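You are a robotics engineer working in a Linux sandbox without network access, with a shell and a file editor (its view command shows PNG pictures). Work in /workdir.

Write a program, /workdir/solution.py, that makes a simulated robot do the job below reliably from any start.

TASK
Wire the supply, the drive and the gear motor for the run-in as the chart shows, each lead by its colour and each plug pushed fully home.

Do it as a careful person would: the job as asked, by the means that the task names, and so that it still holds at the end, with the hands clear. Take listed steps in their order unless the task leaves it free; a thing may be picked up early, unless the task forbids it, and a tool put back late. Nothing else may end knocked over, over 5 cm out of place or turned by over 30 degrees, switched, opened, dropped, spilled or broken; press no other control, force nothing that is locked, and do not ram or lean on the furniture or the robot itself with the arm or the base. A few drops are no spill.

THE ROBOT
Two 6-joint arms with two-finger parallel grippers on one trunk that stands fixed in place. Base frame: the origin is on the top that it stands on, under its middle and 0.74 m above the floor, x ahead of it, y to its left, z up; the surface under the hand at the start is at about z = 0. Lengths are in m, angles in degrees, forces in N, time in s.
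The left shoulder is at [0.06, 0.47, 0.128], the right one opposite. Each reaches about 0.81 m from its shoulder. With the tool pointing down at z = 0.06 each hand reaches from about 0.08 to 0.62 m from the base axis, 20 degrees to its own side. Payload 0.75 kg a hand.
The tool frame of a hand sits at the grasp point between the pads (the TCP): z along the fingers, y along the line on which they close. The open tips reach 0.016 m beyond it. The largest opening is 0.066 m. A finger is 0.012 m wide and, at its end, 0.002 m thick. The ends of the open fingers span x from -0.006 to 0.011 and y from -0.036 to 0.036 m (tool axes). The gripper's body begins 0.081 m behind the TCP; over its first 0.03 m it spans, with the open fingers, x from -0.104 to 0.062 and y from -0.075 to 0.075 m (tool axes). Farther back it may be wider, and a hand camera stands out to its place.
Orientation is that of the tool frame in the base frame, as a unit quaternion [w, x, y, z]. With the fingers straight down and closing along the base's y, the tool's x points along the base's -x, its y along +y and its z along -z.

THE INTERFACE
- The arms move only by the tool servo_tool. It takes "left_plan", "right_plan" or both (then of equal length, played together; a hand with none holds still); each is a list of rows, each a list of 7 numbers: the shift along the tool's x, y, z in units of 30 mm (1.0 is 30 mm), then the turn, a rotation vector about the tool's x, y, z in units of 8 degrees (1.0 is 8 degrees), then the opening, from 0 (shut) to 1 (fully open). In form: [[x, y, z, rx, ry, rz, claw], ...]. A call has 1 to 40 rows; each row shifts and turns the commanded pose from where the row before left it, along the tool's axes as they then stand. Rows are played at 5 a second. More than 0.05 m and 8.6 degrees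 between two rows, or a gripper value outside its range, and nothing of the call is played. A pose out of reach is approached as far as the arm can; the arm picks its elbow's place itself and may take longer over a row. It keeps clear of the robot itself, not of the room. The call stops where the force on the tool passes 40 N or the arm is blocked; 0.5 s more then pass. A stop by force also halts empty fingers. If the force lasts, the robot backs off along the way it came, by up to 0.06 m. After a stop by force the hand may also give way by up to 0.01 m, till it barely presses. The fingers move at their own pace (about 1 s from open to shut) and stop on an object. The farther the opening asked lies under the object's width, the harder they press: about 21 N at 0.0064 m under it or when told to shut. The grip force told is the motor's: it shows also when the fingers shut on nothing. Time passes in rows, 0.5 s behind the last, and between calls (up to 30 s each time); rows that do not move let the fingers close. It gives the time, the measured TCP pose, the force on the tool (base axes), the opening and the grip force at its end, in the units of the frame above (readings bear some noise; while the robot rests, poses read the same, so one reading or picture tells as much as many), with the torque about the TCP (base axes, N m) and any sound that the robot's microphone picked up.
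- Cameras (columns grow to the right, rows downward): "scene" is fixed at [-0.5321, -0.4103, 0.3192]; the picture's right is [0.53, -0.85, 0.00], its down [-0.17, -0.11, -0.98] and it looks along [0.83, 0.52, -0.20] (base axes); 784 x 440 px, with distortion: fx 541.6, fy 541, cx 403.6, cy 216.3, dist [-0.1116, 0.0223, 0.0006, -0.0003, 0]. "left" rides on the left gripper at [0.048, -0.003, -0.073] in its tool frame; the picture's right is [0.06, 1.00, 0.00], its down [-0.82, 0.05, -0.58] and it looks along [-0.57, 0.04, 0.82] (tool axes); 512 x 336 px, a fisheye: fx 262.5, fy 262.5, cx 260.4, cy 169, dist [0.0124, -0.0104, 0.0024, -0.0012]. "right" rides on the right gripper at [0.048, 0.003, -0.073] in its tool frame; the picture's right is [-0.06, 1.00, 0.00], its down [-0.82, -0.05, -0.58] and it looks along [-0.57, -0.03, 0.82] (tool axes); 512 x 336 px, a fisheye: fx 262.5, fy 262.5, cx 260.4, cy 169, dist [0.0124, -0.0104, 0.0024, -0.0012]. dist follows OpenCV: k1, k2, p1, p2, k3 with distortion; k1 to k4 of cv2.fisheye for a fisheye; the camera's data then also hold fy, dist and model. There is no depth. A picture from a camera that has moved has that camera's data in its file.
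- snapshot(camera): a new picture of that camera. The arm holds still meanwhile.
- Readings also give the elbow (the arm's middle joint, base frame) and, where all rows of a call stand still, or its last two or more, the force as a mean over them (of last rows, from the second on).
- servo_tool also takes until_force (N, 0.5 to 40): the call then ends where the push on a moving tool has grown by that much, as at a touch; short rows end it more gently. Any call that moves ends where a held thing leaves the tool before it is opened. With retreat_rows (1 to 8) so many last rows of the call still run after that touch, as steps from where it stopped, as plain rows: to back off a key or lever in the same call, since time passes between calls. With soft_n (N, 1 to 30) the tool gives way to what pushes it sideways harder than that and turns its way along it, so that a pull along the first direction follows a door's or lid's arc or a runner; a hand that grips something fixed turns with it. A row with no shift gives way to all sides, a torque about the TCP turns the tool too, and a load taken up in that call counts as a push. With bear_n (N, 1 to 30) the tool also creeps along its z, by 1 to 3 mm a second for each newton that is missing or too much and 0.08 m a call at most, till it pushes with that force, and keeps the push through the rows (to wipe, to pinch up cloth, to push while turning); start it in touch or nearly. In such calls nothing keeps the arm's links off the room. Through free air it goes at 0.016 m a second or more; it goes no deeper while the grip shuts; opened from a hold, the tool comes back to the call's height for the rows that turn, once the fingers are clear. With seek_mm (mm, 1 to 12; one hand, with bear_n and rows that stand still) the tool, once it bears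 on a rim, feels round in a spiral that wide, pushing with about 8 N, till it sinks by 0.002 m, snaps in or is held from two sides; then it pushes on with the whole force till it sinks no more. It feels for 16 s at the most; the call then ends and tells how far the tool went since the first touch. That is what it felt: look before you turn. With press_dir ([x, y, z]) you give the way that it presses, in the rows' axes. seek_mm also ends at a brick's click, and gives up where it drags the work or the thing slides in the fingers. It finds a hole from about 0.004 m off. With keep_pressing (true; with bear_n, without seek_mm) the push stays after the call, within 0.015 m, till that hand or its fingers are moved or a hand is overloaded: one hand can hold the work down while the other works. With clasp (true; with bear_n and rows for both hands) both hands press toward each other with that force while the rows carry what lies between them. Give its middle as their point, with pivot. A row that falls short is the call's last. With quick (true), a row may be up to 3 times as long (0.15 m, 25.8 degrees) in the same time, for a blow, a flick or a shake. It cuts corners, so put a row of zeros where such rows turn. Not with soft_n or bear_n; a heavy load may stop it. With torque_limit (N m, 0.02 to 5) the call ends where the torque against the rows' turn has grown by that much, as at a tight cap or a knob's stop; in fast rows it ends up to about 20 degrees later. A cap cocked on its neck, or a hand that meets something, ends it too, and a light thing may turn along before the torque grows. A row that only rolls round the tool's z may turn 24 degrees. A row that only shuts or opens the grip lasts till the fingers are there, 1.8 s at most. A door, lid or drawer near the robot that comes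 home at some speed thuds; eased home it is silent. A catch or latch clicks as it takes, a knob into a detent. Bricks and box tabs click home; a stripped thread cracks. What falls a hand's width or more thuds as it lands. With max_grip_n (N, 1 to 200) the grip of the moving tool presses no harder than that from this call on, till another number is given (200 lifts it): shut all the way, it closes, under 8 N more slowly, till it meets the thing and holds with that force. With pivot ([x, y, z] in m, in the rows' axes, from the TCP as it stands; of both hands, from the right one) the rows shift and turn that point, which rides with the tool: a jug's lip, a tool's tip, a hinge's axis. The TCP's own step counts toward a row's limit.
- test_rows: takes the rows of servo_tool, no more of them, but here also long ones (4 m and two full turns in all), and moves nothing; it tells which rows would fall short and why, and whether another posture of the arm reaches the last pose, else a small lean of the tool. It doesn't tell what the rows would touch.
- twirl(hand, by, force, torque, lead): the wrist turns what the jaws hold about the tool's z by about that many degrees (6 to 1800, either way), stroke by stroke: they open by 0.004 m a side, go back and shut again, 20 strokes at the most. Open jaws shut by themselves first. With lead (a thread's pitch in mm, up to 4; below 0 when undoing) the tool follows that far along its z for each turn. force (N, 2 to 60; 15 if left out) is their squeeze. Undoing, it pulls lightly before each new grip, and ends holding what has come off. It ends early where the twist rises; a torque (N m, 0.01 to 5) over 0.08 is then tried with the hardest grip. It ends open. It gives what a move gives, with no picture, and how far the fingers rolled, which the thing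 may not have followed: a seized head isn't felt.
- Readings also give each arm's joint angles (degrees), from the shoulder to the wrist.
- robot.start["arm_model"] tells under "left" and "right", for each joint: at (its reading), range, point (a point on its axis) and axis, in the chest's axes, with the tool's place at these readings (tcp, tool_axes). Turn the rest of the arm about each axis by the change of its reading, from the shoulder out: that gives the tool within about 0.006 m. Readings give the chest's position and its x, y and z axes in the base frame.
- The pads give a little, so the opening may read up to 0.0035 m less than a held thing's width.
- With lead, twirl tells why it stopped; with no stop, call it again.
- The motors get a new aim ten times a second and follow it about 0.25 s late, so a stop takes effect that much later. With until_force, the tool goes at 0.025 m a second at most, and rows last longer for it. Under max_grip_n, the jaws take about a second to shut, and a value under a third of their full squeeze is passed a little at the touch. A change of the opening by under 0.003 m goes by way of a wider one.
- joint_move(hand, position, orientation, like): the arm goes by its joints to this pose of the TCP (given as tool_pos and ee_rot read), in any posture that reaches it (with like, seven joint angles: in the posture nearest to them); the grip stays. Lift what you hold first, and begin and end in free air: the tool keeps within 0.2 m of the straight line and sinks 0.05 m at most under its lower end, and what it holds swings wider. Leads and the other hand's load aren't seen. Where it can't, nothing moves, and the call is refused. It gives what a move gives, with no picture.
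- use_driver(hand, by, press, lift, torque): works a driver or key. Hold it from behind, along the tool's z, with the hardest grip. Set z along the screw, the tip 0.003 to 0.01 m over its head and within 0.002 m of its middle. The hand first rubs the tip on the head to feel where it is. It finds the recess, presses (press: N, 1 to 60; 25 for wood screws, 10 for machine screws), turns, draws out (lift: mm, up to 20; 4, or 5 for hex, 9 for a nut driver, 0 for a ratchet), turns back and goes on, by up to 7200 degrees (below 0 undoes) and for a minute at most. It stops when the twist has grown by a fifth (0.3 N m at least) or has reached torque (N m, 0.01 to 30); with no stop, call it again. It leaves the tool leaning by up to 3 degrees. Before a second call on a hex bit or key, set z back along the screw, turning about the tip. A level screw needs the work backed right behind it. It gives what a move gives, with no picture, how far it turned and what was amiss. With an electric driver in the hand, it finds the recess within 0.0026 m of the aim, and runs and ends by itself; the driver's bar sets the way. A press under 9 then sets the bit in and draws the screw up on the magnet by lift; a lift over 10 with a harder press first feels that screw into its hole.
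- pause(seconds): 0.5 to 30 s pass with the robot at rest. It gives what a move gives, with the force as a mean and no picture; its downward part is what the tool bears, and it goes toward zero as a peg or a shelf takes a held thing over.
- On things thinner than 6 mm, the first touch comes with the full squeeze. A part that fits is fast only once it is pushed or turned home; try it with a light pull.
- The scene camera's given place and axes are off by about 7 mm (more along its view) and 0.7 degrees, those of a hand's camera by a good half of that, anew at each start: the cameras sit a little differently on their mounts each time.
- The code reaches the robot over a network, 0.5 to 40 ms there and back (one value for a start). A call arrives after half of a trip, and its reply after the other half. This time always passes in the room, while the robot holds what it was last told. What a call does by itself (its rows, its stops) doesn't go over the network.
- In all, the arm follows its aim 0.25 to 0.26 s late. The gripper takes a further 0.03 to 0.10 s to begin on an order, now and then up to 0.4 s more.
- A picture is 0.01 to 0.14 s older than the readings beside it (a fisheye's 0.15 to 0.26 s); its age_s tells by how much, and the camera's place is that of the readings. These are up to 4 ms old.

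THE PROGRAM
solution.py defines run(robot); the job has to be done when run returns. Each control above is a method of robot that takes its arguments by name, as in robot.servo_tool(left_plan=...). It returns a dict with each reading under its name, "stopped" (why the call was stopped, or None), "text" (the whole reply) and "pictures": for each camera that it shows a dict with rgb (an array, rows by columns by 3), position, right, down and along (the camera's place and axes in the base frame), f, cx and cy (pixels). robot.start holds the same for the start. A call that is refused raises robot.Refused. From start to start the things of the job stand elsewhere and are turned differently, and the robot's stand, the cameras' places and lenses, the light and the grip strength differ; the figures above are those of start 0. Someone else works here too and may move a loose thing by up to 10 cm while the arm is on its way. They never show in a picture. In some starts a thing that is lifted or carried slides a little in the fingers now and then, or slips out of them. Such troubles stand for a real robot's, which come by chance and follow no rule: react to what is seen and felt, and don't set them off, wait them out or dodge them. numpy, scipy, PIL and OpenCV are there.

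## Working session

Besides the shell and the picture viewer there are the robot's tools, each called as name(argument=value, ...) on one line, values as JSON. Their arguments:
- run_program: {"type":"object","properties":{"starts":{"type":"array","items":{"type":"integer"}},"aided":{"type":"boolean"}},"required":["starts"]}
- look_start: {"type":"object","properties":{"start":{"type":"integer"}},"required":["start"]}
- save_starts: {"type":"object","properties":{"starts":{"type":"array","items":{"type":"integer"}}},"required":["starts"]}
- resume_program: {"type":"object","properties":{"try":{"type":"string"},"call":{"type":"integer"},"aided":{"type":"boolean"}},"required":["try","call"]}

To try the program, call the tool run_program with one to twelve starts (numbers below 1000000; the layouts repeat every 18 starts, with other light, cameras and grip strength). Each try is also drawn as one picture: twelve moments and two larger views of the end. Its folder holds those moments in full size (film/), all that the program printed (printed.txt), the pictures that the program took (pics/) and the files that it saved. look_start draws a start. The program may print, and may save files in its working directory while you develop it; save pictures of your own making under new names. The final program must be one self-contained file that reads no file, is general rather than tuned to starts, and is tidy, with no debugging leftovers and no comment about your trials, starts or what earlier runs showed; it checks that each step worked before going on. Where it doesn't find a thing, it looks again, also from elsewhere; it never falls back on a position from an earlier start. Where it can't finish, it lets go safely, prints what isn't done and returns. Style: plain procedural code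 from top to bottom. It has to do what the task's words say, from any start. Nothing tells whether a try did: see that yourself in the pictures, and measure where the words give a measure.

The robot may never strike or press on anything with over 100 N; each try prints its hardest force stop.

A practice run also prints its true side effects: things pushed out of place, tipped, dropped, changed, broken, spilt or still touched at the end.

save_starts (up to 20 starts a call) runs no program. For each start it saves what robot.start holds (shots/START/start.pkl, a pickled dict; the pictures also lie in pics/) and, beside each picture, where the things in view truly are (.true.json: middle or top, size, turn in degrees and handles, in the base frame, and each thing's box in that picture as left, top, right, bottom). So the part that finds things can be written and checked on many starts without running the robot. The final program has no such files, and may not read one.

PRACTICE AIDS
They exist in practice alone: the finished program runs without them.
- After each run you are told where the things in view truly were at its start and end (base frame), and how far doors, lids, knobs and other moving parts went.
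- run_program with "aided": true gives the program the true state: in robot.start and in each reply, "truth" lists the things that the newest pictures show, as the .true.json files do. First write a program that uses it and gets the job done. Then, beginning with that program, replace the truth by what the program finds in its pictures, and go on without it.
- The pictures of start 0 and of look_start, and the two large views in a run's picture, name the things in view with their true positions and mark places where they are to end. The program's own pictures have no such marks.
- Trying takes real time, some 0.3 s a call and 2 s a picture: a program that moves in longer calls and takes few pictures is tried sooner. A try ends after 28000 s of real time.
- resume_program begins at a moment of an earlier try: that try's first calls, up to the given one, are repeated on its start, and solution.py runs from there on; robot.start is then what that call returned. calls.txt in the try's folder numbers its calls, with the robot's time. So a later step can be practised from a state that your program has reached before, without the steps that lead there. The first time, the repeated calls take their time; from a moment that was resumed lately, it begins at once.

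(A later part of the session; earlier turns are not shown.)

```bash
cd /workdir; ls dev src dev/src 2>/dev/null; wc -l src/*.py dev/src/*.py 2>/dev/null; cat dev/build.sh; cat dev/x7.py
```

```text
dev:
an6.py
an7.py
ba0.py
ba1.pkl
ba1.py
ba2.py
ba3.py
base.py
build.sh
cal_0.pkl
cal_009_start0.pkl
cal_009_start3.pkl
cal_009_start5.pkl
cal_1.pkl
cal_2.pkl
cam.py
discs0.py
e1.py
e2.py
e3.py
e4.py
e5.py
e6.py
edge.py
fake.py
hook.py
job5_0.pkl
job5_1.pkl
job5_2.pkl
joint.py
joint2.py
kin.py
layouts.pkl
layouts.py
leash.py
lib.py
lin.pkl
mont.py
plan_test.py
recal_all.py
selfcol.py
src_021
src_022
src_024
src_025
steps.py
sub.py
t_bench.py
t_cal.py
t_plug.py
t_shape.py
t_shape2.py
t_z.py
wire.py
x1.py
x2.py
x3.py
x4.py
x5.py
x6.py
x7.py
xlib.py

src:
a_base.py
b_bench.py
c_move.py
d_calib.py
e_plug.py
f_route.py
g_start.py
h_find.py
i_pick.py
j_insert.py
k_run.py
  218 src/a_base.py
   59 src/b_bench.py
  122 src/c_move.py
  175 src/d_calib.py
   98 src/e_plug.py
  174 src/f_route.py
   69 src/g_start.py
  255 src/h_find.py
  284 src/i_pick.py
  199 src/j_insert.py
  121 src/k_run.py
 1774 total
#!/bin/bash
# usage: build.sh [experiment.py ...]   (dev build with logging hook)
cd /workdir; cat src/*.py "$@" dev/hook.py > solution.py; python3 -c "import ast;ast.parse(open('solution.py').read())" && wc -l solution.py


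def neck_pose(plug, roll, pitch=0):
    axes = rot_z(heading_of(plug)) @ rot_x(roll) @ tool_axes(0, pitch)
    spot = apply(plug, [-BODY_LENGTH - 0.008, 0, 0])
    return spot - axes @ np.array([0.003, 0, 0.0115]), axes


def roll_test(job, first, last, x, turned):
    colour, hand = "green", "right"
    plug = on_edge(job["lying"][colour][0][0], 0)
    if plug[0][0] > x + 0.005:
        print("start x", plug[0])
    pose = neck_pose(plug, first)
    target = lying(np.r_[x, middle_of(plug)[1]] + rot_z(heading_of(plug) + turned)[:2, 0] * BODY_LENGTH / 2, heading_of(plug) + turned, LYING_HEIGHT)
    rest = neck_pose(target, last)
    checks = [feasible(job, hand, p, 0.02, 0.0) is not None for p in (pose, backed_off(pose, 0.05), rest, moved(rest, [0, 0, 0.03]))]
    note("feasible", checks)
    if not all(checks):
        return
    go(job, hand, joints_for(job, hand, backed_off(pose, 0.05)), 0.03, 0.008)
    slide(job, hand, backed_off(pose, 0.02), 0.016)
    slide(job, hand, backed_off(pose, 0.006), 0.016)
    slide(job, hand, pose, learn=0.0)
    look(job, hand)
    send(job, hand, [], 0.0, rest=5)
    note("shut", job[hand]["opening"], ((tool(job, hand)[0] - pose[0]) * 1000).round(1), job[hand]["force"])
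    slide(job, hand, moved(pose, [0, 0, 0.02]))
    go(job, hand, joints_for(job, hand, moved(rest, [0, 0, 0.02])), margin=0.005)
    slide(job, hand, moved(rest, [0, 0, -0.001]), learn=0.0)
    note("down", job[hand]["opening"], ((tool(job, hand)[0] - rest[0]) * 1000).round(1), job[hand]["force"], rest[0], tool_angles(rest[1]))
    look(job, hand)
    send(job, hand, [], 0.016, rest=4)
    look(job, hand)
    slide(job, hand, moved(rest, [0, 0, 0.012]))
    slide(job, hand, moved(rest, [0, 0, 0.04]))
    look(job, hand)
    go(job, hand, joints_for(job, hand, backed_off(neck_pose(moved(target, target[1][:, 0] * 0.02), 0, 19), APPROACH)), 0.044, 0.01)
    forget(job, colour)
    notice(job, look(job, hand))
    note("now", [(middle_of(plug)[:2].round(3).tolist(), round(heading_of(plug)), round(roll_of(plug)), round(float(share), 2)) for plug, share in job["lying"][colour]])


def run(robot):
    job = restore(robot, "025_start12", 69)
    roll_test(job, -42, 42, -0.155, 10)
    roll_test(job, -42, 42, -0.155, 0)
    roll_test(job, 42, -42, -0.155, 0)
    roll_test(job, 42, -42, -0.155, 0)
    roll_test(job, 42, -42, -0.155, 0)
```

```bash
cd /workdir; cat src/a_base.py src/b_bench.py src/c_move.py
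```

```text
"""Wire the supply, the drive and the gear motor with the four coloured leads.

Lengths are in metres and angles in degrees.  The bench frame has its origin on the bench under the middle of the
drive's face, x into the faces, y to the left along them and z up.  A pose is a pair (position, rotation matrix).
"""
import itertools

import cv2
import numpy as np
from scipy import ndimage
from scipy.spatial.transform import Rotation

HANDS = ("left", "right")
SIDE = {"left": 1.0, "right": -1.0}
COLOURS = ("red", "black", "orange", "green")

# The three faces stand in one plane; each socket is a coloured disc at this place along it.
SOCKETS = {
    "24 V": ("red", 0.299), "12 V": ("red", 0.249), "0 V": ("black", 0.199),
    "+": ("red", 0.081), "-": ("black", 0.029), "MOTOR": ("orange", -0.027), "ENCODER": ("green", -0.083),
    "motor POWER": ("orange", -0.211), "motor ENCODER": ("green", -0.269),
}
SOCKET_HEIGHT = 0.048
DISC_RADIUS = 0.0135

# The arm: shoulder, elbow offset, link lengths and joint ranges.
SHOULDER = np.array([0.06, 0.47, 0.1283])
ELBOW = np.array([0.05956, 0.0, 0.3])
FOREARM = 0.3
HAND_LENGTH = 0.2
JOINT_LOW = np.array([-172.0, -100.0, 8.0, -120.0, 12.0, -172.5])
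JOINT_HIGH = np.array([172.0, 67.0, 174.0, 120.0, 122.0, 172.5])
FULL_OPENING = 0.066
TIP_REACH = 0.016


# ---------------------------------------------------------------- geometry

def unit(v):
    v = np.asarray(v, float)
    return v / (np.linalg.norm(v, axis=-1, keepdims=True) + 1e-12)


def wrap(angle):
    return (angle + 180.0) % 360.0 - 180.0


def ramp(value, zero, one):
    return np.clip((value - zero) / (one - zero), 0.0, 1.0)


def rot_x(angle):
    c, s = np.cos(np.radians(angle)), np.sin(np.radians(angle))
    return np.array([[1, 0, 0], [0, c, -s], [0, s, c]])


def rot_y(angle):
    c, s = np.cos(np.radians(angle)), np.sin(np.radians(angle))
    return np.array([[c, 0, s], [0, 1, 0], [-s, 0, c]])


def rot_z(angle):
    c, s = np.cos(np.radians(angle)), np.sin(np.radians(angle))
    return np.array([[c, -s, 0], [s, c, 0], [0, 0, 1]])


def turn(vector):
    return cv2.Rodrigues(np.radians(np.asarray(vector, float)))[0]


def turn_of(matrix):
    return Rotation.from_matrix(matrix).as_rotvec(degrees=True)


def rolled(pose, angle):
    return pose[0], pose[1] @ rot_x(angle)


def compose(outer, inner):
    return outer[0] + outer[1] @ inner[0], outer[1] @ inner[1]


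def moved(pose, shift):
    return pose[0] + shift, pose[1]


def invert(pose):
    return -pose[1].T @ pose[0], pose[1].T


def apply(pose, points):
    return np.asarray(points, float) @ pose[1].T + pose[0]


def tool_axes(heading, pitch=0.0, roll=0.0):
    """Fingers down with the camera looking toward the heading; pitch leans the fingertips that way."""
    return rot_z(heading) @ rot_y(-pitch) @ rot_x(roll) @ rot_y(180)


def tool_angles(axes):
    heading, pitch, roll = Rotation.from_matrix(axes @ rot_y(180)).as_euler("ZYX", degrees=True)
    return np.array([heading, -pitch, roll])


def least_squares(residual, start, centre, spread, rounds=4):
    """Robust Gauss-Newton fit of residuals (in standard deviations) with a normal prior on the parameters."""
    x = np.array(start, float)
    for done in range(rounds):
        error = residual(x)
        slope = np.array([(residual(x + step) - error) / 1e-3 for step in np.diag(spread) * 1e-3]).T
        scale = max(2.0, 2.0 * np.median(abs(error))) if len(error) else 1.0
        weighted = slope / (1.0 + (error / scale) ** 2)[:, None] if done else slope
        x -= spread * np.linalg.solve(weighted.T @ slope + np.eye(len(x)), weighted.T @ error + (x - centre) / spread)
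    return x


# ---------------------------------------------------------------- kinematics

def shoulder(hand):
    return SHOULDER * [1, SIDE[hand], 1]


def arm_chain(hand, q):
    """Elbow, wrist and tool pose at these joint angles."""
    upper = rot_z(-SIDE[hand] * q[0]) @ rot_y(q[1])
    fore = upper @ rot_y(q[2] - 90)
    axes = fore @ rot_x(-SIDE[hand] * q[3]) @ rot_y(q[4]) @ rot_x(-SIDE[hand] * q[5]) @ rot_y(90)
    elbow = shoulder(hand) + upper @ ELBOW
    wrist = elbow + FOREARM * fore[:, 0]
    return elbow, wrist, (wrist + HAND_LENGTH * axes[:, 2], axes)


def forward(hand, q):
    return arm_chain(hand, q)[2]


def inverse(hand, pose):
    """Joint angles (elbow up) for a tool pose, or None beyond the arm's length."""
    to_wrist = pose[0] - HAND_LENGTH * pose[1][:, 2] - shoulder(hand)
    out, span, upper = np.hypot(*to_wrist[:2]), np.linalg.norm(to_wrist), np.linalg.norm(ELBOW)
    if not 0.05 < span < upper + FOREARM - 1e-4:
        return None
    swing = np.degrees(np.arctan2(to_wrist[1], to_wrist[0]))
    rise = np.arctan2(to_wrist[2], out) + np.arccos((upper ** 2 + span ** 2 - FOREARM ** 2) / (2 * upper * span))
    lean = 90 - np.degrees(rise + np.arctan2(ELBOW[0], ELBOW[2]))
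    droop = np.degrees(np.arctan2(upper * np.sin(rise) - to_wrist[2], out - upper * np.cos(rise)))
    m = (rot_z(swing) @ rot_y(droop)).T @ pose[1] @ rot_y(-90)
    twist, bend, roll = np.degrees([np.arctan2(m[1, 0], -m[2, 0]), np.arccos(np.clip(m[0, 0], -1, 1)),
                                    np.arctan2(m[0, 1], m[0, 2])])
    return np.array([-SIDE[hand] * swing, lean, droop - lean + 90, -SIDE[hand] * twist, bend, -SIDE[hand] * roll])


def jacobian(hand, q):
    """Shift (m) and turn (degrees) of the tool for a degree of each joint."""
    p, axes = forward(hand, q)
    poses = [forward(hand, q + step) for step in np.eye(6) * 1e-3]
    return np.array([np.r_[a - p, turn_of(b @ axes.T)] for a, b in poses]).T / 1e-3


# ---------------------------------------------------------------- pictures

def given_camera(picture):
    u, _, vt = np.linalg.svd(np.array([picture["right"], picture["down"], picture["along"]]).T)
    return np.array(picture["position"], float), u @ vt


def lens(picture, slope):
    """Distance from the picture's middle, in focal lengths, of a ray this many radians off the axis."""
    k = picture["dist"]
    if picture["model"] == "fisheye":
        return slope * np.polyval([k[3], k[2], k[1], k[0], 1.0], slope ** 2)
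    r = np.tan(np.minimum(slope, 1.0))
    return r * np.polyval([k[4], k[1], k[0], 1.0], r ** 2)


def project(picture, points):
    """Pixels of points given in the camera's frame."""
    across = np.hypot(points[..., 0], points[..., 1]) + 1e-12
    scale = lens(picture, np.arctan2(across, points[..., 2])) / across
    return points[..., :2] * scale[..., None] * [picture["f"], picture["fy"]] + [picture["cx"], picture["cy"]]


def rays(picture, pixels):
    flat = (np.asarray(pixels, float) - [picture["cx"], picture["cy"]]) / [picture["f"], picture["fy"]]
    slopes = np.linspace(0, 1.5 if picture["model"] == "fisheye" else 1.0, 600)
    slope = np.interp(np.linalg.norm(flat, axis=-1), lens(picture, slopes), slopes)[..., None]
    return np.concatenate([unit(flat) * np.sin(slope), np.cos(slope)], axis=-1)


def on_level(picture, camera, pixels, height):
    ray = rays(picture, pixels) @ camera[1].T
    return camera[0] + ray * ((height - camera[0][2]) / np.minimum(ray[..., 2:], -1e-3))


def sample(image, pixels):
    if image.ndim == 3:
        return np.stack([sample(image[..., k], pixels) for k in range(image.shape[2])], axis=-1)
    return ndimage.map_coordinates(image, [pixels[..., 1], pixels[..., 0]], output=float, order=1, mode="nearest")


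def inside(picture, pixels, margin):
    rows, columns = picture["rgb"].shape[:2]
    return np.all((pixels >= margin) & (pixels <= [columns - 1 - margin, rows - 1 - margin]), axis=-1)


def likeness(rgb, colour):
    """How much (0 to 1) each colour value looks like the named colour."""
    r, g, b = np.moveaxis(np.asarray(rgb, np.float32), -1, 0)
    hue = (g - b) / (np.maximum(r - np.minimum(g, b), 0) + 5)
    if colour == "red":
        return ramp((r - np.maximum(g, b)) / (r + 10), 0.2, 0.42) * ramp(hue, 0.24, 0.14)
    if colour == "orange":
        return ramp((r - b) / (r + 10), 0.3, 0.5) * ramp(hue, 0.15, 0.25) * ramp(hue, 0.62, 0.52)
    if colour == "green":
        return ramp((g - r) / (g + 10), 0.22, 0.38) * ramp((g - b) / (g + 10), 0.04, 0.18)
    if colour == "blue":
        return ramp((b - r) / (b + 10), 0.17, 0.3) * ramp((b - g) / (b + 10), 0.0, 0.1)
    return ramp(np.maximum(np.maximum(r, g), b), 70, 40)


# ---------------------------------------------------------------- finding the sockets

def socket_place(name):
    return np.array([0.0, SOCKETS[name][1], SOCKET_HEIGHT])


def bench_pose(place):
    return np.array([place[0], place[1], 0.0]), rot_z(place[2])


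def blobs(picture, colour):
    """Middles of the small compact patches of a colour."""
    mask = ndimage.binary_fill_holes(likeness(picture["rgb"], colour) > 0.4).astype(np.uint8)
    _, _, stats, middles = cv2.connectedComponentsWithStats(mask)
    size, longest = stats[:, cv2.CC_STAT_AREA], stats[:, 2:4].max(axis=1)
    return middles[(size >= 6) & (longest < 60) & (size > 0.15 * longest ** 2)]


def find_bench(picture):
    """Rough (x, y, turn) of the row of sockets from one picture, or None."""
    camera = given_camera(picture)
    names = [name for name in SOCKETS if SOCKETS[name][0] != "black"]
    places = np.array([socket_place(name) for name in names])
    pixels = {colour: blobs(picture, colour) for colour in ("red", "orange", "green")}
    seen = []
    for k, name in enumerate(names):
        for pixel in pixels[SOCKETS[name][0]]:
            spot = on_level(picture, camera, pixel, SOCKET_HEIGHT)
            if np.hypot(*spot[:2]) < 0.9:
                seen.append((k, pixel, spot))
    best = (3.0, None)
    for (i, _, a), (j, _, b) in itertools.combinations(seen, 2):
        apart = places[i, 1] - places[j, 1]
        if apart < 0.1 or abs(np.linalg.norm(a - b) / apart - 1) > 0.15:
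            continue
        along = (a - b) / apart
        expected = project(picture, apply(invert(camera), a + np.outer(places[:, 1] - places[i, 1], along)))
        matches = {}
        for k, pixel, _ in seen:
            miss = np.linalg.norm(pixel - expected[k]) / picture["f"] * np.linalg.norm(a - camera[0])
            if miss < matches.get(k, (0.009,))[0]:
                matches[k] = (miss, pixel)
        score = sum(1 - 0.5 * miss / 0.009 for miss, _ in matches.values())
        place = np.r_[(a - places[i, 1] * along)[:2], np.degrees(np.arctan2(-along[0], along[1]))]
        if score > best[0] and apply(invert(bench_pose(place)), camera[0])[0] < -0.03:
            best = (score, place, matches)
    if best[1] is None:
        return None
    _, place, matches = best

    def residual(x):
        view = camera[0] + x[3:6], turn(x[6:]) @ camera[1]
        expected = project(picture, apply(compose(invert(view), bench_pose(x)), places[list(matches)]))
        return (expected - [pixel for _, pixel in matches.values()]).ravel()

    start = np.r_[place, np.zeros(6)]
    return least_squares(residual, start, start, np.r_[0.1, 0.1, 10, [0.005] * 3, [0.7] * 3])[:3]


# ---------------------------------------------------------------- moving the arms

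def take_reading(job, reply):
    """Keep the joint angles (sharpened by the finer reading of the tool's place) and the grip of both arms."""
    for hand in HANDS:
        q = np.delete(np.array(reply[hand + "_joint angles"], float), 2)
        slope = jacobian(hand, q)[:3]
        miss = reply[hand + "_tool_pos"] - forward(hand, q)[0]
        job[hand]["q"] = q + slope.T @ np.linalg.solve(slope @ slope.T + 0.003 ** 2 * np.eye(3), miss)
        job[hand]["opening"] = reply[hand + "_opening"]
        job[hand]["force"] = np.array(reply.get(hand + "_mean force", reply[hand + "_wrist_force"]), float)


def footing(hand, bench, errors):
    """The pose that takes places worked out from an arm's joints into the bench frame."""
    tilt = turn([errors[15], errors[16], 0.0])
    return compose(invert(bench_pose(bench)), (shoulder(hand) - tilt @ shoulder(hand) + errors[12:15], tilt))


def tool(job, hand, q=None):
    """The true pose of the tool in the bench frame."""
    arm = job[hand]
    return compose(arm["footing"], forward(hand, (arm["q"] if q is None else q) + arm["errors"][:6]))


def joints_for(job, hand, pose):
    """The joint readings at which the tool truly has this pose, or None where the arm cannot."""
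    q = inverse(hand, compose(invert(job[hand]["footing"]), pose))
    if q is None:
        return None
    q = q - job[hand]["errors"][:6]
    return q if np.all(q > JOINT_LOW) and np.all(q < JOINT_HIGH) else None


def friction_band(hand, q):
    """How far each joint's command leads it at rest under its load, and how much more it takes to move it."""
    out = np.hypot(*(arm_chain(hand, q)[1] - shoulder(hand))[:2])
    return np.array([0.0, 0.25 - 3.2 * out, -0.45, -0.1, 0.0, 0.0]), np.array([0.11, 0.3 + 1.7 * out, 0.32, 0.04, 0.04, 0.04])


def send(job, hand, aims, opening=None, rest=1):
    """Play commanded joint angles as rows and wait; True if the arm was not stopped."""
    arm = job[hand]
    arm["claw"] = arm["claw"] if opening is None else float(np.clip(opening / FULL_OPENING, 0, 1))
    rows, last = [], forward(hand, arm["aim"])
    for aim in aims:
        goal = forward(hand, aim)
        spin = turn_of(last[1].T @ goal[1])
        parts = int(max(np.linalg.norm(goal[0] - last[0]) / 0.045, np.linalg.norm(spin) / 8.2)) + 1
        for part in range(parts):
            axes = last[1] @ turn(spin * part / parts)
            rows.append([*(axes.T @ (goal[0] - last[0]) / parts / 0.03), *(spin / parts / 8), arm["claw"]])
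        last, arm["aim"] = goal, aim
    rows += [[0.0] * 6 + [arm["claw"]]] * rest
    for first in range(0, len(rows), 40):
        reply = job["robot"].servo_tool(**{hand + "_plan": np.array(rows[first:first + 40]).tolist()})
        take_reading(job, reply)
        job["heard"] += " " + str(reply.get("heard", ""))
        if reply["stopped"] or any("out of reach" in key for key in reply):
            arm["aim"] = arm["q"].copy()
            arm["unsure"] = not (reply["stopped"] and "now the measured one" in reply["stopped"])
            return False
    return True


def follow(job, hand, path, opening=None, rest=1, learn=0.7):
    """Lead the joints through these angles, each command ahead by the joint's friction, and learn that friction.

    The motors' aims follow a command only once it is some way off, so the wrist rolls a little before the last one.
    """
    arm = job[hand]
    aims, last, way = [], arm["q"], np.zeros(6, int)
    for q in path:
        way = np.where(abs(q - last) > 0.02, np.sign(q - last), way).astype(int)
        sag, friction = friction_band(hand, q)
        aims.append(q + sag + way * friction + arm["lag"][0] + way * arm["lag"][1])
        last = q
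    free = send(job, hand, aims[:-1] + [aims[-1] + [0, 0, 0, 0, 0, ROLL_BACK], aims[-1]], opening, rest)
    if free:
        miss = learn * np.clip(last - arm["q"], -0.6, 0.6)
        arm["lag"] += [miss * np.r_[0.7 * abs(way[:3]), 1, 1, 0.5], miss * np.r_[0.3 * way[:3], 0, 0, 0]]
        arm["lag"] = np.clip(arm["lag"], [[-1.2], [-0.08]], [[1.2], [0.3]])
    return free


def wound_heading(job, hand, q):
    """The tool's heading, counted on beyond half a turn as the wrist rolls."""
    rough = SIDE[hand] * (q[5] - q[0]) - job["bench"][2]
    return rough + wrap(tool_angles(tool(job, hand, q)[1])[0] - rough)


def straight_path(job, hand, start, goal, step=0.02):
    """Joint angles along the straight line between two sets of joint angles, or None where it leaves the reach."""
    ends = []
    for q in (start, goal):
        place, axes = tool(job, hand, q)
        ends.append(np.r_[place, wound_heading(job, hand, q), tool_angles(axes)[1:]])
    change = ends[1] - ends[0]
    count = int(max(np.linalg.norm(change[:3]) / step, np.linalg.norm(change[3:]) / 7.0)) + 1
    path = []
    for k in range(1, count):
        between = ends[0] + change * k / count
        path.append(joints_for(job, hand, (between[:3], tool_axes(*between[3:]))))
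    return None if any(q is None for q in path) else path + [goal]


def nudge_for(job, hand, pose, point):
    """The joint step that brings a point of the tool to its place in this pose; the angles count for less."""
    arm = job[hand]
    now = tool(job, hand)
    to_bench = arm["footing"][1]
    slope = jacobian(hand, arm["q"] + arm["errors"][:6])
    spin = to_bench @ slope[3:]
    shift = to_bench @ slope[:3] + np.cross(np.radians(spin.T), now[1] @ point).T
    miss = np.r_[(apply(pose, point) - apply(now, point)) / 0.0003, turn_of(pose[1] @ now[1].T) / 0.6]
    slope = np.vstack([shift / 0.0003, spin / 0.6])
    return np.linalg.solve(slope.T @ slope + 0.05 * np.eye(6), slope.T @ miss)


ROLL_BACK = 1.6
```

```bash
cd /workdir; cat src/d_calib.py src/e_plug.py src/f_route.py
```

```text
# ---------------------------------------------------------------- calibration on the sockets

def camera_in_tool(arm, errors=None):
    errors = arm["errors"] if errors is None else errors
    return arm["mount"][0] + errors[6:9], arm["mount"][1] @ turn(errors[9:12])


def camera_of(job, view, bench=None, errors=None):
    """The true pose in the bench frame of the camera that took a view."""
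    arm = job[view["hand"]]
    errors = arm["errors"] if errors is None else errors
    foot = arm["footing"] if bench is None else footing(view["hand"], bench, errors)
    return compose(foot, compose(forward(view["hand"], view["q"] + errors[:6]), camera_in_tool(arm, errors)))


def look(job, hand):
    view = dict(job["robot"].snapshot(camera=hand)["pictures"][hand])
    view.update(hand=hand, q=job[hand]["q"].copy(), opening=job[hand]["opening"])
    view["image"] = np.asarray(view["rgb"], np.float32)
    view["open"] = finger_distance(job, view)
    return view


def finger_outlines(opening, corners=None):
    """The outlines of both fingers as their camera sees them, in the tool's frame."""
    outline = FINGER_OUTLINE[:corners] + [0, opening / 2, 0]
    points = np.concatenate([np.linspace(a, b, 4, endpoint=False) + (b - a) / 8 for a, b in zip(outline, outline[1:])])
    return np.array([points, points * [1, -1, 1]])


def finger_distance(job, view):
    """For each pixel, how far it lies from the fingers and the dark corners of the picture."""
    arm = job[view["hand"]]
    rows, columns = np.indices(view["rgb"].shape[:2])
    clear = (np.hypot(columns - view["cx"], rows - view["cy"]) < 1.11 * view["f"]).astype(np.uint8)
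    for outline in project(view, apply(invert(camera_in_tool(arm)), finger_outlines(view["opening"]))):
        cv2.fillPoly(clear, [np.round(outline).astype(np.int32)], 0)
    return cv2.distanceTransform(clear, cv2.DIST_L2, 3) - (0 if arm["fingers"] else 14)


def finger_edges(job, views):
    """Points on the outline of the open fingers, from the brightest value of each pixel in these views."""
    view = dict(views[-1], image=np.max([view["image"] for view in views], axis=0))
    points = finger_outlines(view["opening"], 4)
    pixels = project(view, apply(invert(camera_in_tool(job[view["hand"]])), points))
    normals = unit(np.gradient(pixels, axis=1)[..., ::-1] * [1, -1]) * [[[1]], [[-1]]]
    edges = []
    for finger, outline, outward in zip(points, pixels, normals):
        shifts = np.stack(np.meshgrid(*[np.arange(-30, 31.0)] * 2), axis=-1).reshape(-1, 1, 2)
        bright = ramp(view["image"].max(axis=-1), 45, 80)
        step = (sample(bright, outline + shifts + 3 * outward) - sample(bright, outline + shifts - 3 * outward)).sum(axis=1)
        found, rating = find_edges(view, outline + shifts[np.argmax(step)], outward, 5,
                                   lambda inner, outer: ramp(outer.max(axis=-1) / (inner.max(axis=-1) + 1), 1.3, 1.6))
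        edges.append((finger[rating > 0.5], found[rating > 0.5], outward[rating > 0.5]))
    return [view] + [np.concatenate(pair) for pair in zip(*edges)]


def find_edges(view, pixels, normals, reach, is_edge):
    """Along each outward normal, the sub-pixel place of the nearest step from a thing to its surroundings.

    is_edge(inner, outer) rates the colours on both sides of a step from 0 to 1.  Gives the places and their ratings.
    """
    steps = np.arange(-reach - 3, reach + 3.01, 0.5)
    profile = sample(view["image"], pixels[:, None] + normals[:, None] * steps[:, None])
    inner, outer = (profile[:, 1:-11] + profile[:, :-12]) / 2, (profile[:, 11:-1] + profile[:, 12:]) / 2
    rating = is_edge(inner, outer)
    sharpness = np.linalg.norm(profile[:, 8:-4] - profile[:, 4:-8], axis=-1)
    best = np.argmax(rating * sharpness * (1 - 0.4 * abs(steps[6:-6]) / reach), axis=1)
    each = np.arange(len(pixels))
    inner, outer = inner[each, best], outer[each, best]
    window = profile[each[:, None], best[:, None] + np.arange(2, 11)]
    across = outer - inner
    weights = across + 2.0 * (across @ [0.3, 0.59, 0.11])[:, None] * [0.9, 1.77, 0.33]
    share = ((window - inner[:, None]) * weights[:, None]).sum(-1) / ((across * weights).sum(-1)[:, None] + 1e-6)
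    places = pixels + normals * (steps[6:-6][best] + 2.25 - 0.5 * np.clip(share, -0.2, 1.2).sum(axis=1))[:, None]
    return places, rating[each, best] * ramp(np.linalg.norm(across, axis=-1), 8, 20) * inside(view, places, 4)


def disc_rim(name, count=32, radius=DISC_RADIUS):
    angles = np.arange(count) * 2 * np.pi / count
    return socket_place(name) + radius * np.c_[0 * angles, np.cos(angles), np.sin(angles)]


def outline_normals(outline):
    along = np.roll(outline, -1, axis=0) - np.roll(outline, 1, axis=0)
    normals = unit(along[:, ::-1] * [1, -1])
    return normals * np.sign((normals * (outline - outline.mean(axis=0))).sum())


def face_likeness(rgb):
    top, low = rgb.max(axis=-1), rgb.min(axis=-1)
    return ramp((top - low) / (top + 10), 0.42, 0.3) * ramp(rgb[..., 1], 26, 40)


def disc_edges(view, camera, search):
    """Points of the discs' rims, their pixels and normals; search is how many pixels the camera may be off."""
    to_camera, rims = invert(camera), {}
    for name in SOCKETS:
        sight = camera[0] - socket_place(name)
        outline = project(view, apply(to_camera, disc_rim(name)))
        if -unit(sight)[0] > 0.22 and np.linalg.norm(sight) < 0.42 and inside(view, outline.mean(axis=0), 0):
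            rims[name] = outline
    scores = {}
    for name, outline in rims.items():
        middle = outline.mean(axis=0)
        shifts = np.stack(np.meshgrid(*[np.arange(-search, search + 1.0)] * 2), axis=-1)[..., None, :]
        like = likeness(view["image"], SOCKETS[name][0]) * (view["open"] > 1)
        inner = sample(like, middle + 0.72 * (outline[::2] - middle) + shifts)
        outer = sample(face_likeness(view["image"]) * (1 - like), middle + 1.3 * (outline[::2] - middle) + shifts)
        scores[name] = (inner * outer).mean(axis=-1)
    found = []
    if scores:
        together = sum(ndimage.maximum_filter(score, 1 + search // 3) ** 2 for score in scores.values())
        near = together > together.max() - 1e-6
        near = ndimage.binary_dilation(near, np.ones((3, 3)), iterations=1 + search // 5)
    for name, score in scores.items():
        score = ndimage.gaussian_filter(score, 1.0) * near
        row, column = np.unravel_index(np.argmax(score), score.shape)
        if score[row, column] < (0.5 if search > 8 else 0.2):
            continue
        colour, normals = SOCKETS[name][0], outline_normals(rims[name])
        pixels, rating = find_edges(
            view, rims[name] + [column - search, row - search], normals, 3,
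            lambda inner, outer: likeness(inner, colour) * face_likeness(outer) * ramp(outer[..., 1] / (inner.min(axis=-1) + 4), 1.4, 2))
        good = (rating > 0.5) & (sample(view["open"], pixels) > 4)
        if good.sum() >= 9:
            found.append((name, disc_rim(name)[good], pixels[good], normals[good]))
    return found


def edge_misses(view, to_camera, points, pixels, normals):
    return ((project(view, apply(to_camera, points)) - pixels) * normals).sum(axis=-1)


def disc_misses(view, camera, discs):
    points, pixels, normals = (np.concatenate([disc[k] for disc in discs]) for k in (1, 2, 3))
    return edge_misses(view, invert(camera), points, pixels, normals)


def calibrate(job):
    """Fit the bench's place, the joints' zero errors and the cameras' mounts to all views of the discs."""
    views = [view for view in job["views"] if view["discs"]]
    spread = np.r_[0.015, 0.015, 1.0, np.tile(np.r_[0.8, 0.8, 0.8, 2.0, 2.0, 3.0, [0.004] * 3, [0.3] * 3, [0.002] * 3, 0.25, 0.25, 0.3], 2)]
    whiteners = []

    def misses(x, view, wobble=0.0):
        errors = x[3:].reshape(2, -1)[HANDS.index(view["hand"])]
        return disc_misses(view, camera_of(job, dict(view, q=view["q"] + wobble), x[:3], errors), view["discs"]) + errors[17]

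    def residual(x):
        parts = [whitener @ misses(x, view) for whitener, view in zip(whiteners, views)]
        for hand, errors in zip(HANDS, x[3:].reshape(2, -1)):
            if job[hand]["fingers"]:
                view, *edges = job[hand]["fingers"]
                parts.append(edge_misses(view, invert(camera_in_tool(job[hand], errors)), *edges) / 0.7)
        return np.concatenate(parts + [np.zeros(0)])

    x = np.r_[job["bench"], job["left"]["errors"], job["right"]["errors"]]
    for view in views:
        slope = np.array([misses(x, view, step) - misses(x, view) for step in np.eye(6) * JOINT_WOBBLE])
        sizes, ways = np.linalg.eigh(slope.T @ slope + EDGE_NOISE ** 2 * np.eye(slope.shape[1]))
        whiteners.append((ways / np.sqrt(sizes)) @ ways.T)
    x = least_squares(residual, x, np.r_[job["rough bench"], np.zeros(36)], spread, rounds=5)
    job["bench"] = x[:3]
    for hand, errors in zip(HANDS, x[3:].reshape(2, -1)):
        job[hand].update(errors=errors, footing=footing(hand, x[:3], errors))


JOINT_WOBBLE = 0.05
EDGE_NOISE = 0.4
FINGER_OUTLINE = np.array([[-0.0197, 0.0051, -0.035], [-0.0018, 0.0, 0.0152], [0.0085, 0.0, 0.0162], [0.0186, 0.023, -0.035],
                           [0.0252, 0.0254, -0.0435], [0.0274, 0.027, -0.054], [0.0178, 0.0275, -0.059], [0.0174, 0.028, -0.085],
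                           [-0.037, 0.01, -0.085], [-0.0197, 0.0051, -0.035]])


# ---------------------------------------------------------------- measuring a plug

def plug_parts(colour):
    """Surface points of a plug's body and strain relief; x runs toward the pin from the front of the body."""
    angles = (np.arange(32) + 0.5) * 2 * np.pi / 32
    ring = np.c_[0 * angles, np.cos(angles), np.sin(angles)]
    half_width, half_height, corner, bevel = BOX_BODY if colour == "green" else ROUND_BODY
    core = np.sign(ring) * [0, half_width - corner, half_height - corner]
    stations = [(0, bevel), (0.3 * bevel, 0.3 * bevel), (bevel, 0), (BODY_LENGTH / 2, 0)]
    body = [core + ring * (corner - inset) - [x, 0, 0] for back, inset in stations for x in (back, BODY_LENGTH - back)]
    relief = [ring * 0.0045 - [BODY_LENGTH, 0, 0], ring * CABLE_RADIUS - [BODY_LENGTH + RELIEF_LENGTH, 0, 0]]
    return np.concatenate(body), np.concatenate(relief)


def plug_outline(view, colour, seen):
    """Points on the outline of a plug at this pose in the camera's frame, with their pixels and outward normals."""
    parts = plug_parts(colour)
    hulls = []
    for part in parts:
        corners = project(view, apply(seen, part)).astype(np.float32)
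        order = cv2.convexHull(corners, returnPoints=False).ravel()
        hulls.append((part[np.r_[order, order[0]]], corners[np.r_[order, order[0]]]))
    outline = []
    for (points, corners), (_, other) in zip(hulls, hulls[::-1]):
        run = np.r_[0, np.cumsum(np.linalg.norm(np.diff(corners, axis=0), axis=1))]
        marks = np.arange(0, run[-1], max(2.0, run[-1] / 80))
        points = np.stack([np.interp(marks, run, column) for column in points.T], axis=-1)
        pixels = project(view, apply(seen, points))
        free = np.array([cv2.pointPolygonTest(other, tuple(pixel.tolist()), True) < -2.5 for pixel in pixels])
        free &= points[:, 0] > 0.001 - BODY_LENGTH - RELIEF_LENGTH
        outline.append((points[free], pixels[free], outline_normals(pixels)[free]))
    return [np.concatenate(pair) for pair in zip(*outline)]


def dark_likeness(rgb):
    """Black plastic: dark, and not the blue of the bench in shadow."""
    r, g, b = np.moveaxis(np.asarray(rgb, np.float32), -1, 0)
    spread = (np.maximum(np.maximum(r, g), b) - np.minimum(np.minimum(r, g), b)) / (np.maximum(r, b) + 12)
    return ramp(g, 95, 70) * ramp(spread, 0.3, 0.18)


def lead_likeness(rgb, colour):
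    return dark_likeness(rgb) if colour == "black" else likeness(rgb, colour)


def plug_edges(view, colour, seen, reach):
    def is_edge(inner, outer):
        if colour == "black":
            return lead_likeness(inner, colour) * ramp(outer.max(axis=-1) - inner.max(axis=-1), 8, 20)
        return lead_likeness(inner, colour) * (1 - lead_likeness(outer, colour))

    points, pixels, normals = plug_outline(view, colour, seen)
    pixels, rating = find_edges(view, pixels, normals, reach, is_edge)
    visible = sample(view["open"], pixels) > 2
    good = visible & (rating > 0.4)
    return points[good], pixels[good], normals[good], max(visible.sum(), len(good) // 2, 1)


def shifted(pose, x):
    """A plug's pose, shifted along and turned about its own axes at the middle of its body."""
    middle = np.array([-BODY_LENGTH / 2, 0.0, 0.0])
    return compose(pose, (x[:3] + middle - turn(x[3:6]) @ middle, turn(x[3:6])))


def fit_plug(view, colour, camera, pose, spread, reaches=(7, 4, 3), touching=False):
    """Fit a plug's outline, starting at a pose known within the spread; also gives the share of the outline found.

    The outline may seem a little swollen, most at the sides.  A touching plug has the tip of its pin on the face.
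    """
    def misses(x):
        sideways = abs(points[:, 1]) / LYING_HEIGHT
        swell = x[6] + sideways ** 2 * (x[7] + x[8] * (1 + 2 * points[:, 0] / BODY_LENGTH))
        return edge_misses(view, compose(to_camera, shifted(pose, x)), points, pixels, normals) + swell

    def residual(x):
        gap = apply(shifted(pose, x), [PIN_LENGTH[colour], 0, 0])[0] - 0.0004
        return np.r_[misses(x) / (EDGE_NOISE * np.sqrt(max(len(points) / 25, 1))), touching * gap / 0.0004]

    x, to_camera, share = np.zeros(9), invert(camera), 0.0
    for reach in reaches:
        points, pixels, normals, count = plug_edges(view, colour, compose(to_camera, shifted(pose, x)), reach)
        if len(points) < 10:
            return pose, 0.0
        x = least_squares(residual, x, np.zeros(9), np.r_[spread, 0.25, 0.5, 0.4], rounds=3)
        share = np.sum(abs(misses(x)) < 1.2) / count
    return shifted(pose, x), share


BODY_LENGTH = 0.0297
ROUND_BODY = (0.0079, 0.0079, 0.0079, 0.0012)
BOX_BODY = (0.0078, 0.0073, 0.0015, 0.0015)
BOX_SHELL = (0.0055, 0.0035)
RELIEF_LENGTH = 0.011
PIN_LENGTH = {"red": 0.0132, "black": 0.0132, "orange": 0.0088, "green": 0.0122}
LYING_HEIGHT = 0.0075
CABLE_RADIUS = 0.0023


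# ---------------------------------------------------------------- keeping clear

def hand_balls(opening):
    """Balls (middle in the tool's frame, radius) that cover the fingers, the gripper and the wrist."""
    finger = np.array([[-0.004, 0.001, 0.014, 0.002], [0.004, 0.001, 0.014, 0.002], [0.001, 0.005, 0.002, 0.007],
                       [0.0, 0.008, -0.013, 0.011], [-0.001, 0.012, -0.032, 0.016], [0.0, 0.011, -0.055, 0.02]])
    finger[:, 1] += opening / 2
    body = [[0, y, -0.1, 0.025] for y in (-0.055, -0.02, 0.02, 0.055)]
    body += [[x, 0, -0.11, 0.032] for x in (-0.08, -0.045, 0.04)] + [[0.048, 0, -0.085, 0.024]]
    return np.vstack([finger, finger * [1, -1, 1, 1], body, [[0, 0, -0.145, 0.04], [0, 0, -HAND_LENGTH, 0.04]]])


def arm_balls(job, hand, q, opening):
    """The balls of the hand with its load and, last, eight along the arm, in the bench frame."""
    elbow, wrist, pose = arm_chain(hand, q + job[hand]["errors"][:6])
    balls = np.vstack([*job[hand]["load"], hand_balls(opening)])
    links = np.vstack([np.linspace(wrist, elbow, 6)[1:], np.linspace(elbow, shoulder(hand), 5)[1:4]])
    return apply(job[hand]["footing"], np.vstack([apply(pose, balls[:, :3]), links])), np.r_[balls[:, 3], [0.033] * 8]


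def box_distance(points, boxes):
    beyond = np.maximum(boxes[:, 0] - points[..., None, :], points[..., None, :] - boxes[:, 1])
    return (np.linalg.norm(np.maximum(beyond, 0), axis=-1) + np.minimum(beyond.max(axis=-1), 0)).min(axis=-1)


def drum_distance(points, drums):
    off = np.linalg.norm(points[..., None, :2] - drums[:, :2], axis=-1) - drums[:, 2]
    above = points[..., 2:] - drums[:, 3]
    return (np.hypot(np.maximum(off, 0), np.maximum(above, 0)) + np.minimum(np.maximum(off, above), 0)).min(axis=-1)


def robot_distance(points):
    """Distance of points in the base frame from the robot's post and from the feet of the post and the arms."""
    post = np.hypot(points[..., 0] + POST_LEAN * (points[..., 2] - 0.085), points[..., 1]) - 0.022
    return np.minimum(post, drum_distance(points, ROBOT_FEET))


def standing_boxes(job):
    plugs = [socket_place(name) + [[-0.045, -0.009, -0.009], [0, 0.009, 0.009]] for name in job["plugged"]]
    return np.array(list(BOXES) + plugs)


def clearance(job, hand, q, opening):
    """The least gap between an arm and the things around it; only the fingers may come down to the bench.

    The robot keeps clear of itself by its own readings.
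    """
    points, radii = arm_balls(job, hand, q, opening)
    other, pose, balls = HANDS[hand == "left"], forward(hand, q), hand_balls(opening)
    others, other_radii = arm_balls(job, other, job[other]["q"], FULL_OPENING)
    chart = np.max([(points - [0.1, 0, 0]) @ [-0.87, 0, 0.5], points[:, 2] - 0.29, abs(points[:, 1]) - 0.33], axis=0)
    return min((np.minimum(box_distance(points, standing_boxes(job)), chart) - radii).min(),
               (points[:, 2] - radii)[radii > 0.02].min() - 0.012,
               (robot_distance(apply(pose, balls[:, :3])) - balls[:, 3]).min(),
               robot_distance(apply(bench_pose(job["bench"]), points[-8:-3])).min() - 0.07,
               (np.linalg.norm(points[:, None] - others, axis=-1) - radii[:, None] - other_radii).min() - 0.02)


def feasible(job, hand, pose, opening, margin):
    """Joint angles for a pose that is in reach and clear by the margin, else None."""
    q = joints_for(job, hand, pose)
    if q is None or np.min([q - JOINT_LOW, JOINT_HIGH - q]) < min(3.0, 600 * margin):
        return None
    return q if clearance(job, hand, q, opening) >= margin else None


def ways_round(job, hand, start, goal):
    """Lists of joint angles to pass between two postures: straight, then ever higher and wider."""
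    yield []
    ends = [tool(job, hand, q) for q in (start, goal)]
    for height in (0.11, 0.17, 0.24, 0.33):
        lifted = [(np.r_[place[:2], max(place[2], height)], axes) for place, axes in ends]
        drawn = [(np.r_[np.clip(place[0], -0.13, -0.1), place[1:]], axes) for place, axes in lifted]
        for poses in (lifted[:1], lifted[1:], lifted, drawn, [lifted[0], *drawn, lifted[1]]):
            stops = [joints_for(job, hand, pose) for pose in poses]
            if all(q is not None for q in stops):
                yield stops
    for height in (0.2, 0.33):
        raised = [raised_posture(hand, q, height) for q in (start, goal)]
        yield raised
        yield [raised[0], np.r_[raised[0][:5], raised[1][5]], raised[1]]


def raised_posture(hand, q, height):
    """Fingers straight down at this height, with the same swing of the arm and roll of the wrist."""
    out = np.clip(np.hypot(*(arm_chain(hand, q)[1] - shoulder(hand))[:2]), 0.2, 0.4)
    plain = inverse(hand, (np.r_[shoulder(hand)[:2] + [out, 0], height], tool_axes(0)))
    return np.r_[q[0], plain[1:5], q[5]]


def route(job, hand, start, goal, opening, margin):
    """A clear path of joint angles from one posture to another, or None."""
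    needed = min(margin, *(clearance(job, hand, q, opening) - 0.002 for q in (start, goal)))
    lowest = min(tool(job, hand, q)[0][2] for q in (start, goal)) - 0.005
    for stops in ways_round(job, hand, start, goal):
        path = []
        for a, b in zip([start] + stops, stops + [goal]):
            leg = straight_path(job, hand, a, b)
            path += leg or list(np.linspace(a, b, int(abs(b - a).max() / 3) + 2)[1:])
        if all(clearance(job, hand, q, opening) >= needed and tool(job, hand, q)[0][2] > min(lowest, 0.1) for q in path):
            return path
    return None


def take_over(job, hand, rise=0.01):
    """Give the arm a known command just above where it stands."""
    place, axes = forward(hand, job[hand]["q"])
    aim = inverse(hand, (place + [0, 0, rise], axes))
    aim = job[hand]["q"] if aim is None else aim
    place, axes = forward(hand, aim)
    quaternion = np.roll(Rotation.from_matrix(axes).as_quat(), 1)
    try:
        take_reading(job, job["robot"].joint_move(hand=hand, position=place.tolist(), orientation=quaternion.tolist()))
    except job["robot"].Refused:
        aim = job[hand]["q"]
    job[hand].update(aim=aim.copy(), unsure=False)


def go(job, hand, goal, opening=None, margin=0.015):
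    """Travel to these joint angles through free air; True if the arm got there."""
    arm = job[hand]
    for _ in range(2):
        if arm["unsure"]:
            take_over(job, hand)
        path = route(job, hand, arm["q"], goal, max(arm["opening"], opening or 0), margin)
        if path is None:
            return False
        if follow(job, hand, path, opening, rest=2):
            return True
        if arm["load"] and arm["opening"] < 0.008:
            break
    return False


def slide(job, hand, pose, opening=None, rest=1, learn=0.6):
    """Move the tool straight to a pose close by; True if it got there unhindered."""
    if job[hand]["unsure"]:
        take_over(job, hand, 0.0)
    goal = joints_for(job, hand, pose)
    path = None if goal is None else straight_path(job, hand, job[hand]["q"], goal, 0.008)
    return path is not None and follow(job, hand, path, opening, rest, learn)


def park(job, hand):
    goal = raised_posture(hand, np.zeros(6), 0.32)
    return abs(job[hand]["q"] - goal).max() < 3 or go(job, hand, goal)


def work_with(job, hand):
    """Get the other arm out of this one's way."""
    park(job, HANDS[hand == "left"])
    job["working"] = hand


def nearest_posture(job, hand, place, heading, pitch, opening, margin):
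    """Joint angles at or near a wished pose that are in reach and clear, or None."""
    options = itertools.product((0, 0.03, -0.03, 0.06), (0, 0.04, -0.04, 0.08, -0.08), (0, 0.03, 0.06), (0, -15, 15, -30),
                                (0, 15, -15, 30, -30), (0, 25, -25))
    for *shift, lean, roll, swing in sorted(options, key=lambda x: np.linalg.norm(np.divide(x, [.03, .04, .03, 12, 15, 20]))):
        q = feasible(job, hand, (np.add(place, shift), tool_axes(heading + swing, pitch + lean, roll)), opening, margin)
        if q is not None:
            return q
    return None


BOXES = np.array([[[0, 0.164, 0], [0.12, 0.334, 0.11]], [[0, -0.115, 0], [0.07, 0.115, 0.1]],
                  [[0, -0.305, 0], [0.05, -0.175, 0.097]], [[0.05, -0.41, 0], [0.18, -0.26, 0.14]],
                  [[0.047, -0.362, 0], [0.12, -0.288, 0.255]]])
ROBOT_FEET = np.array([[0, 0, 0.057, 0.058], [-0.004, 0, 0.035, 0.085]] + [
    [x, y, radius, height] for y in (0.47, -0.47)
    for x, radius, height in ((0.066, 0.12, 0.012), (0.062, 0.112, 0.088), (0.06, 0.05, 0.17), (-0.08, 0.11, 0.08))])
POST_LEAN = 0.31
```

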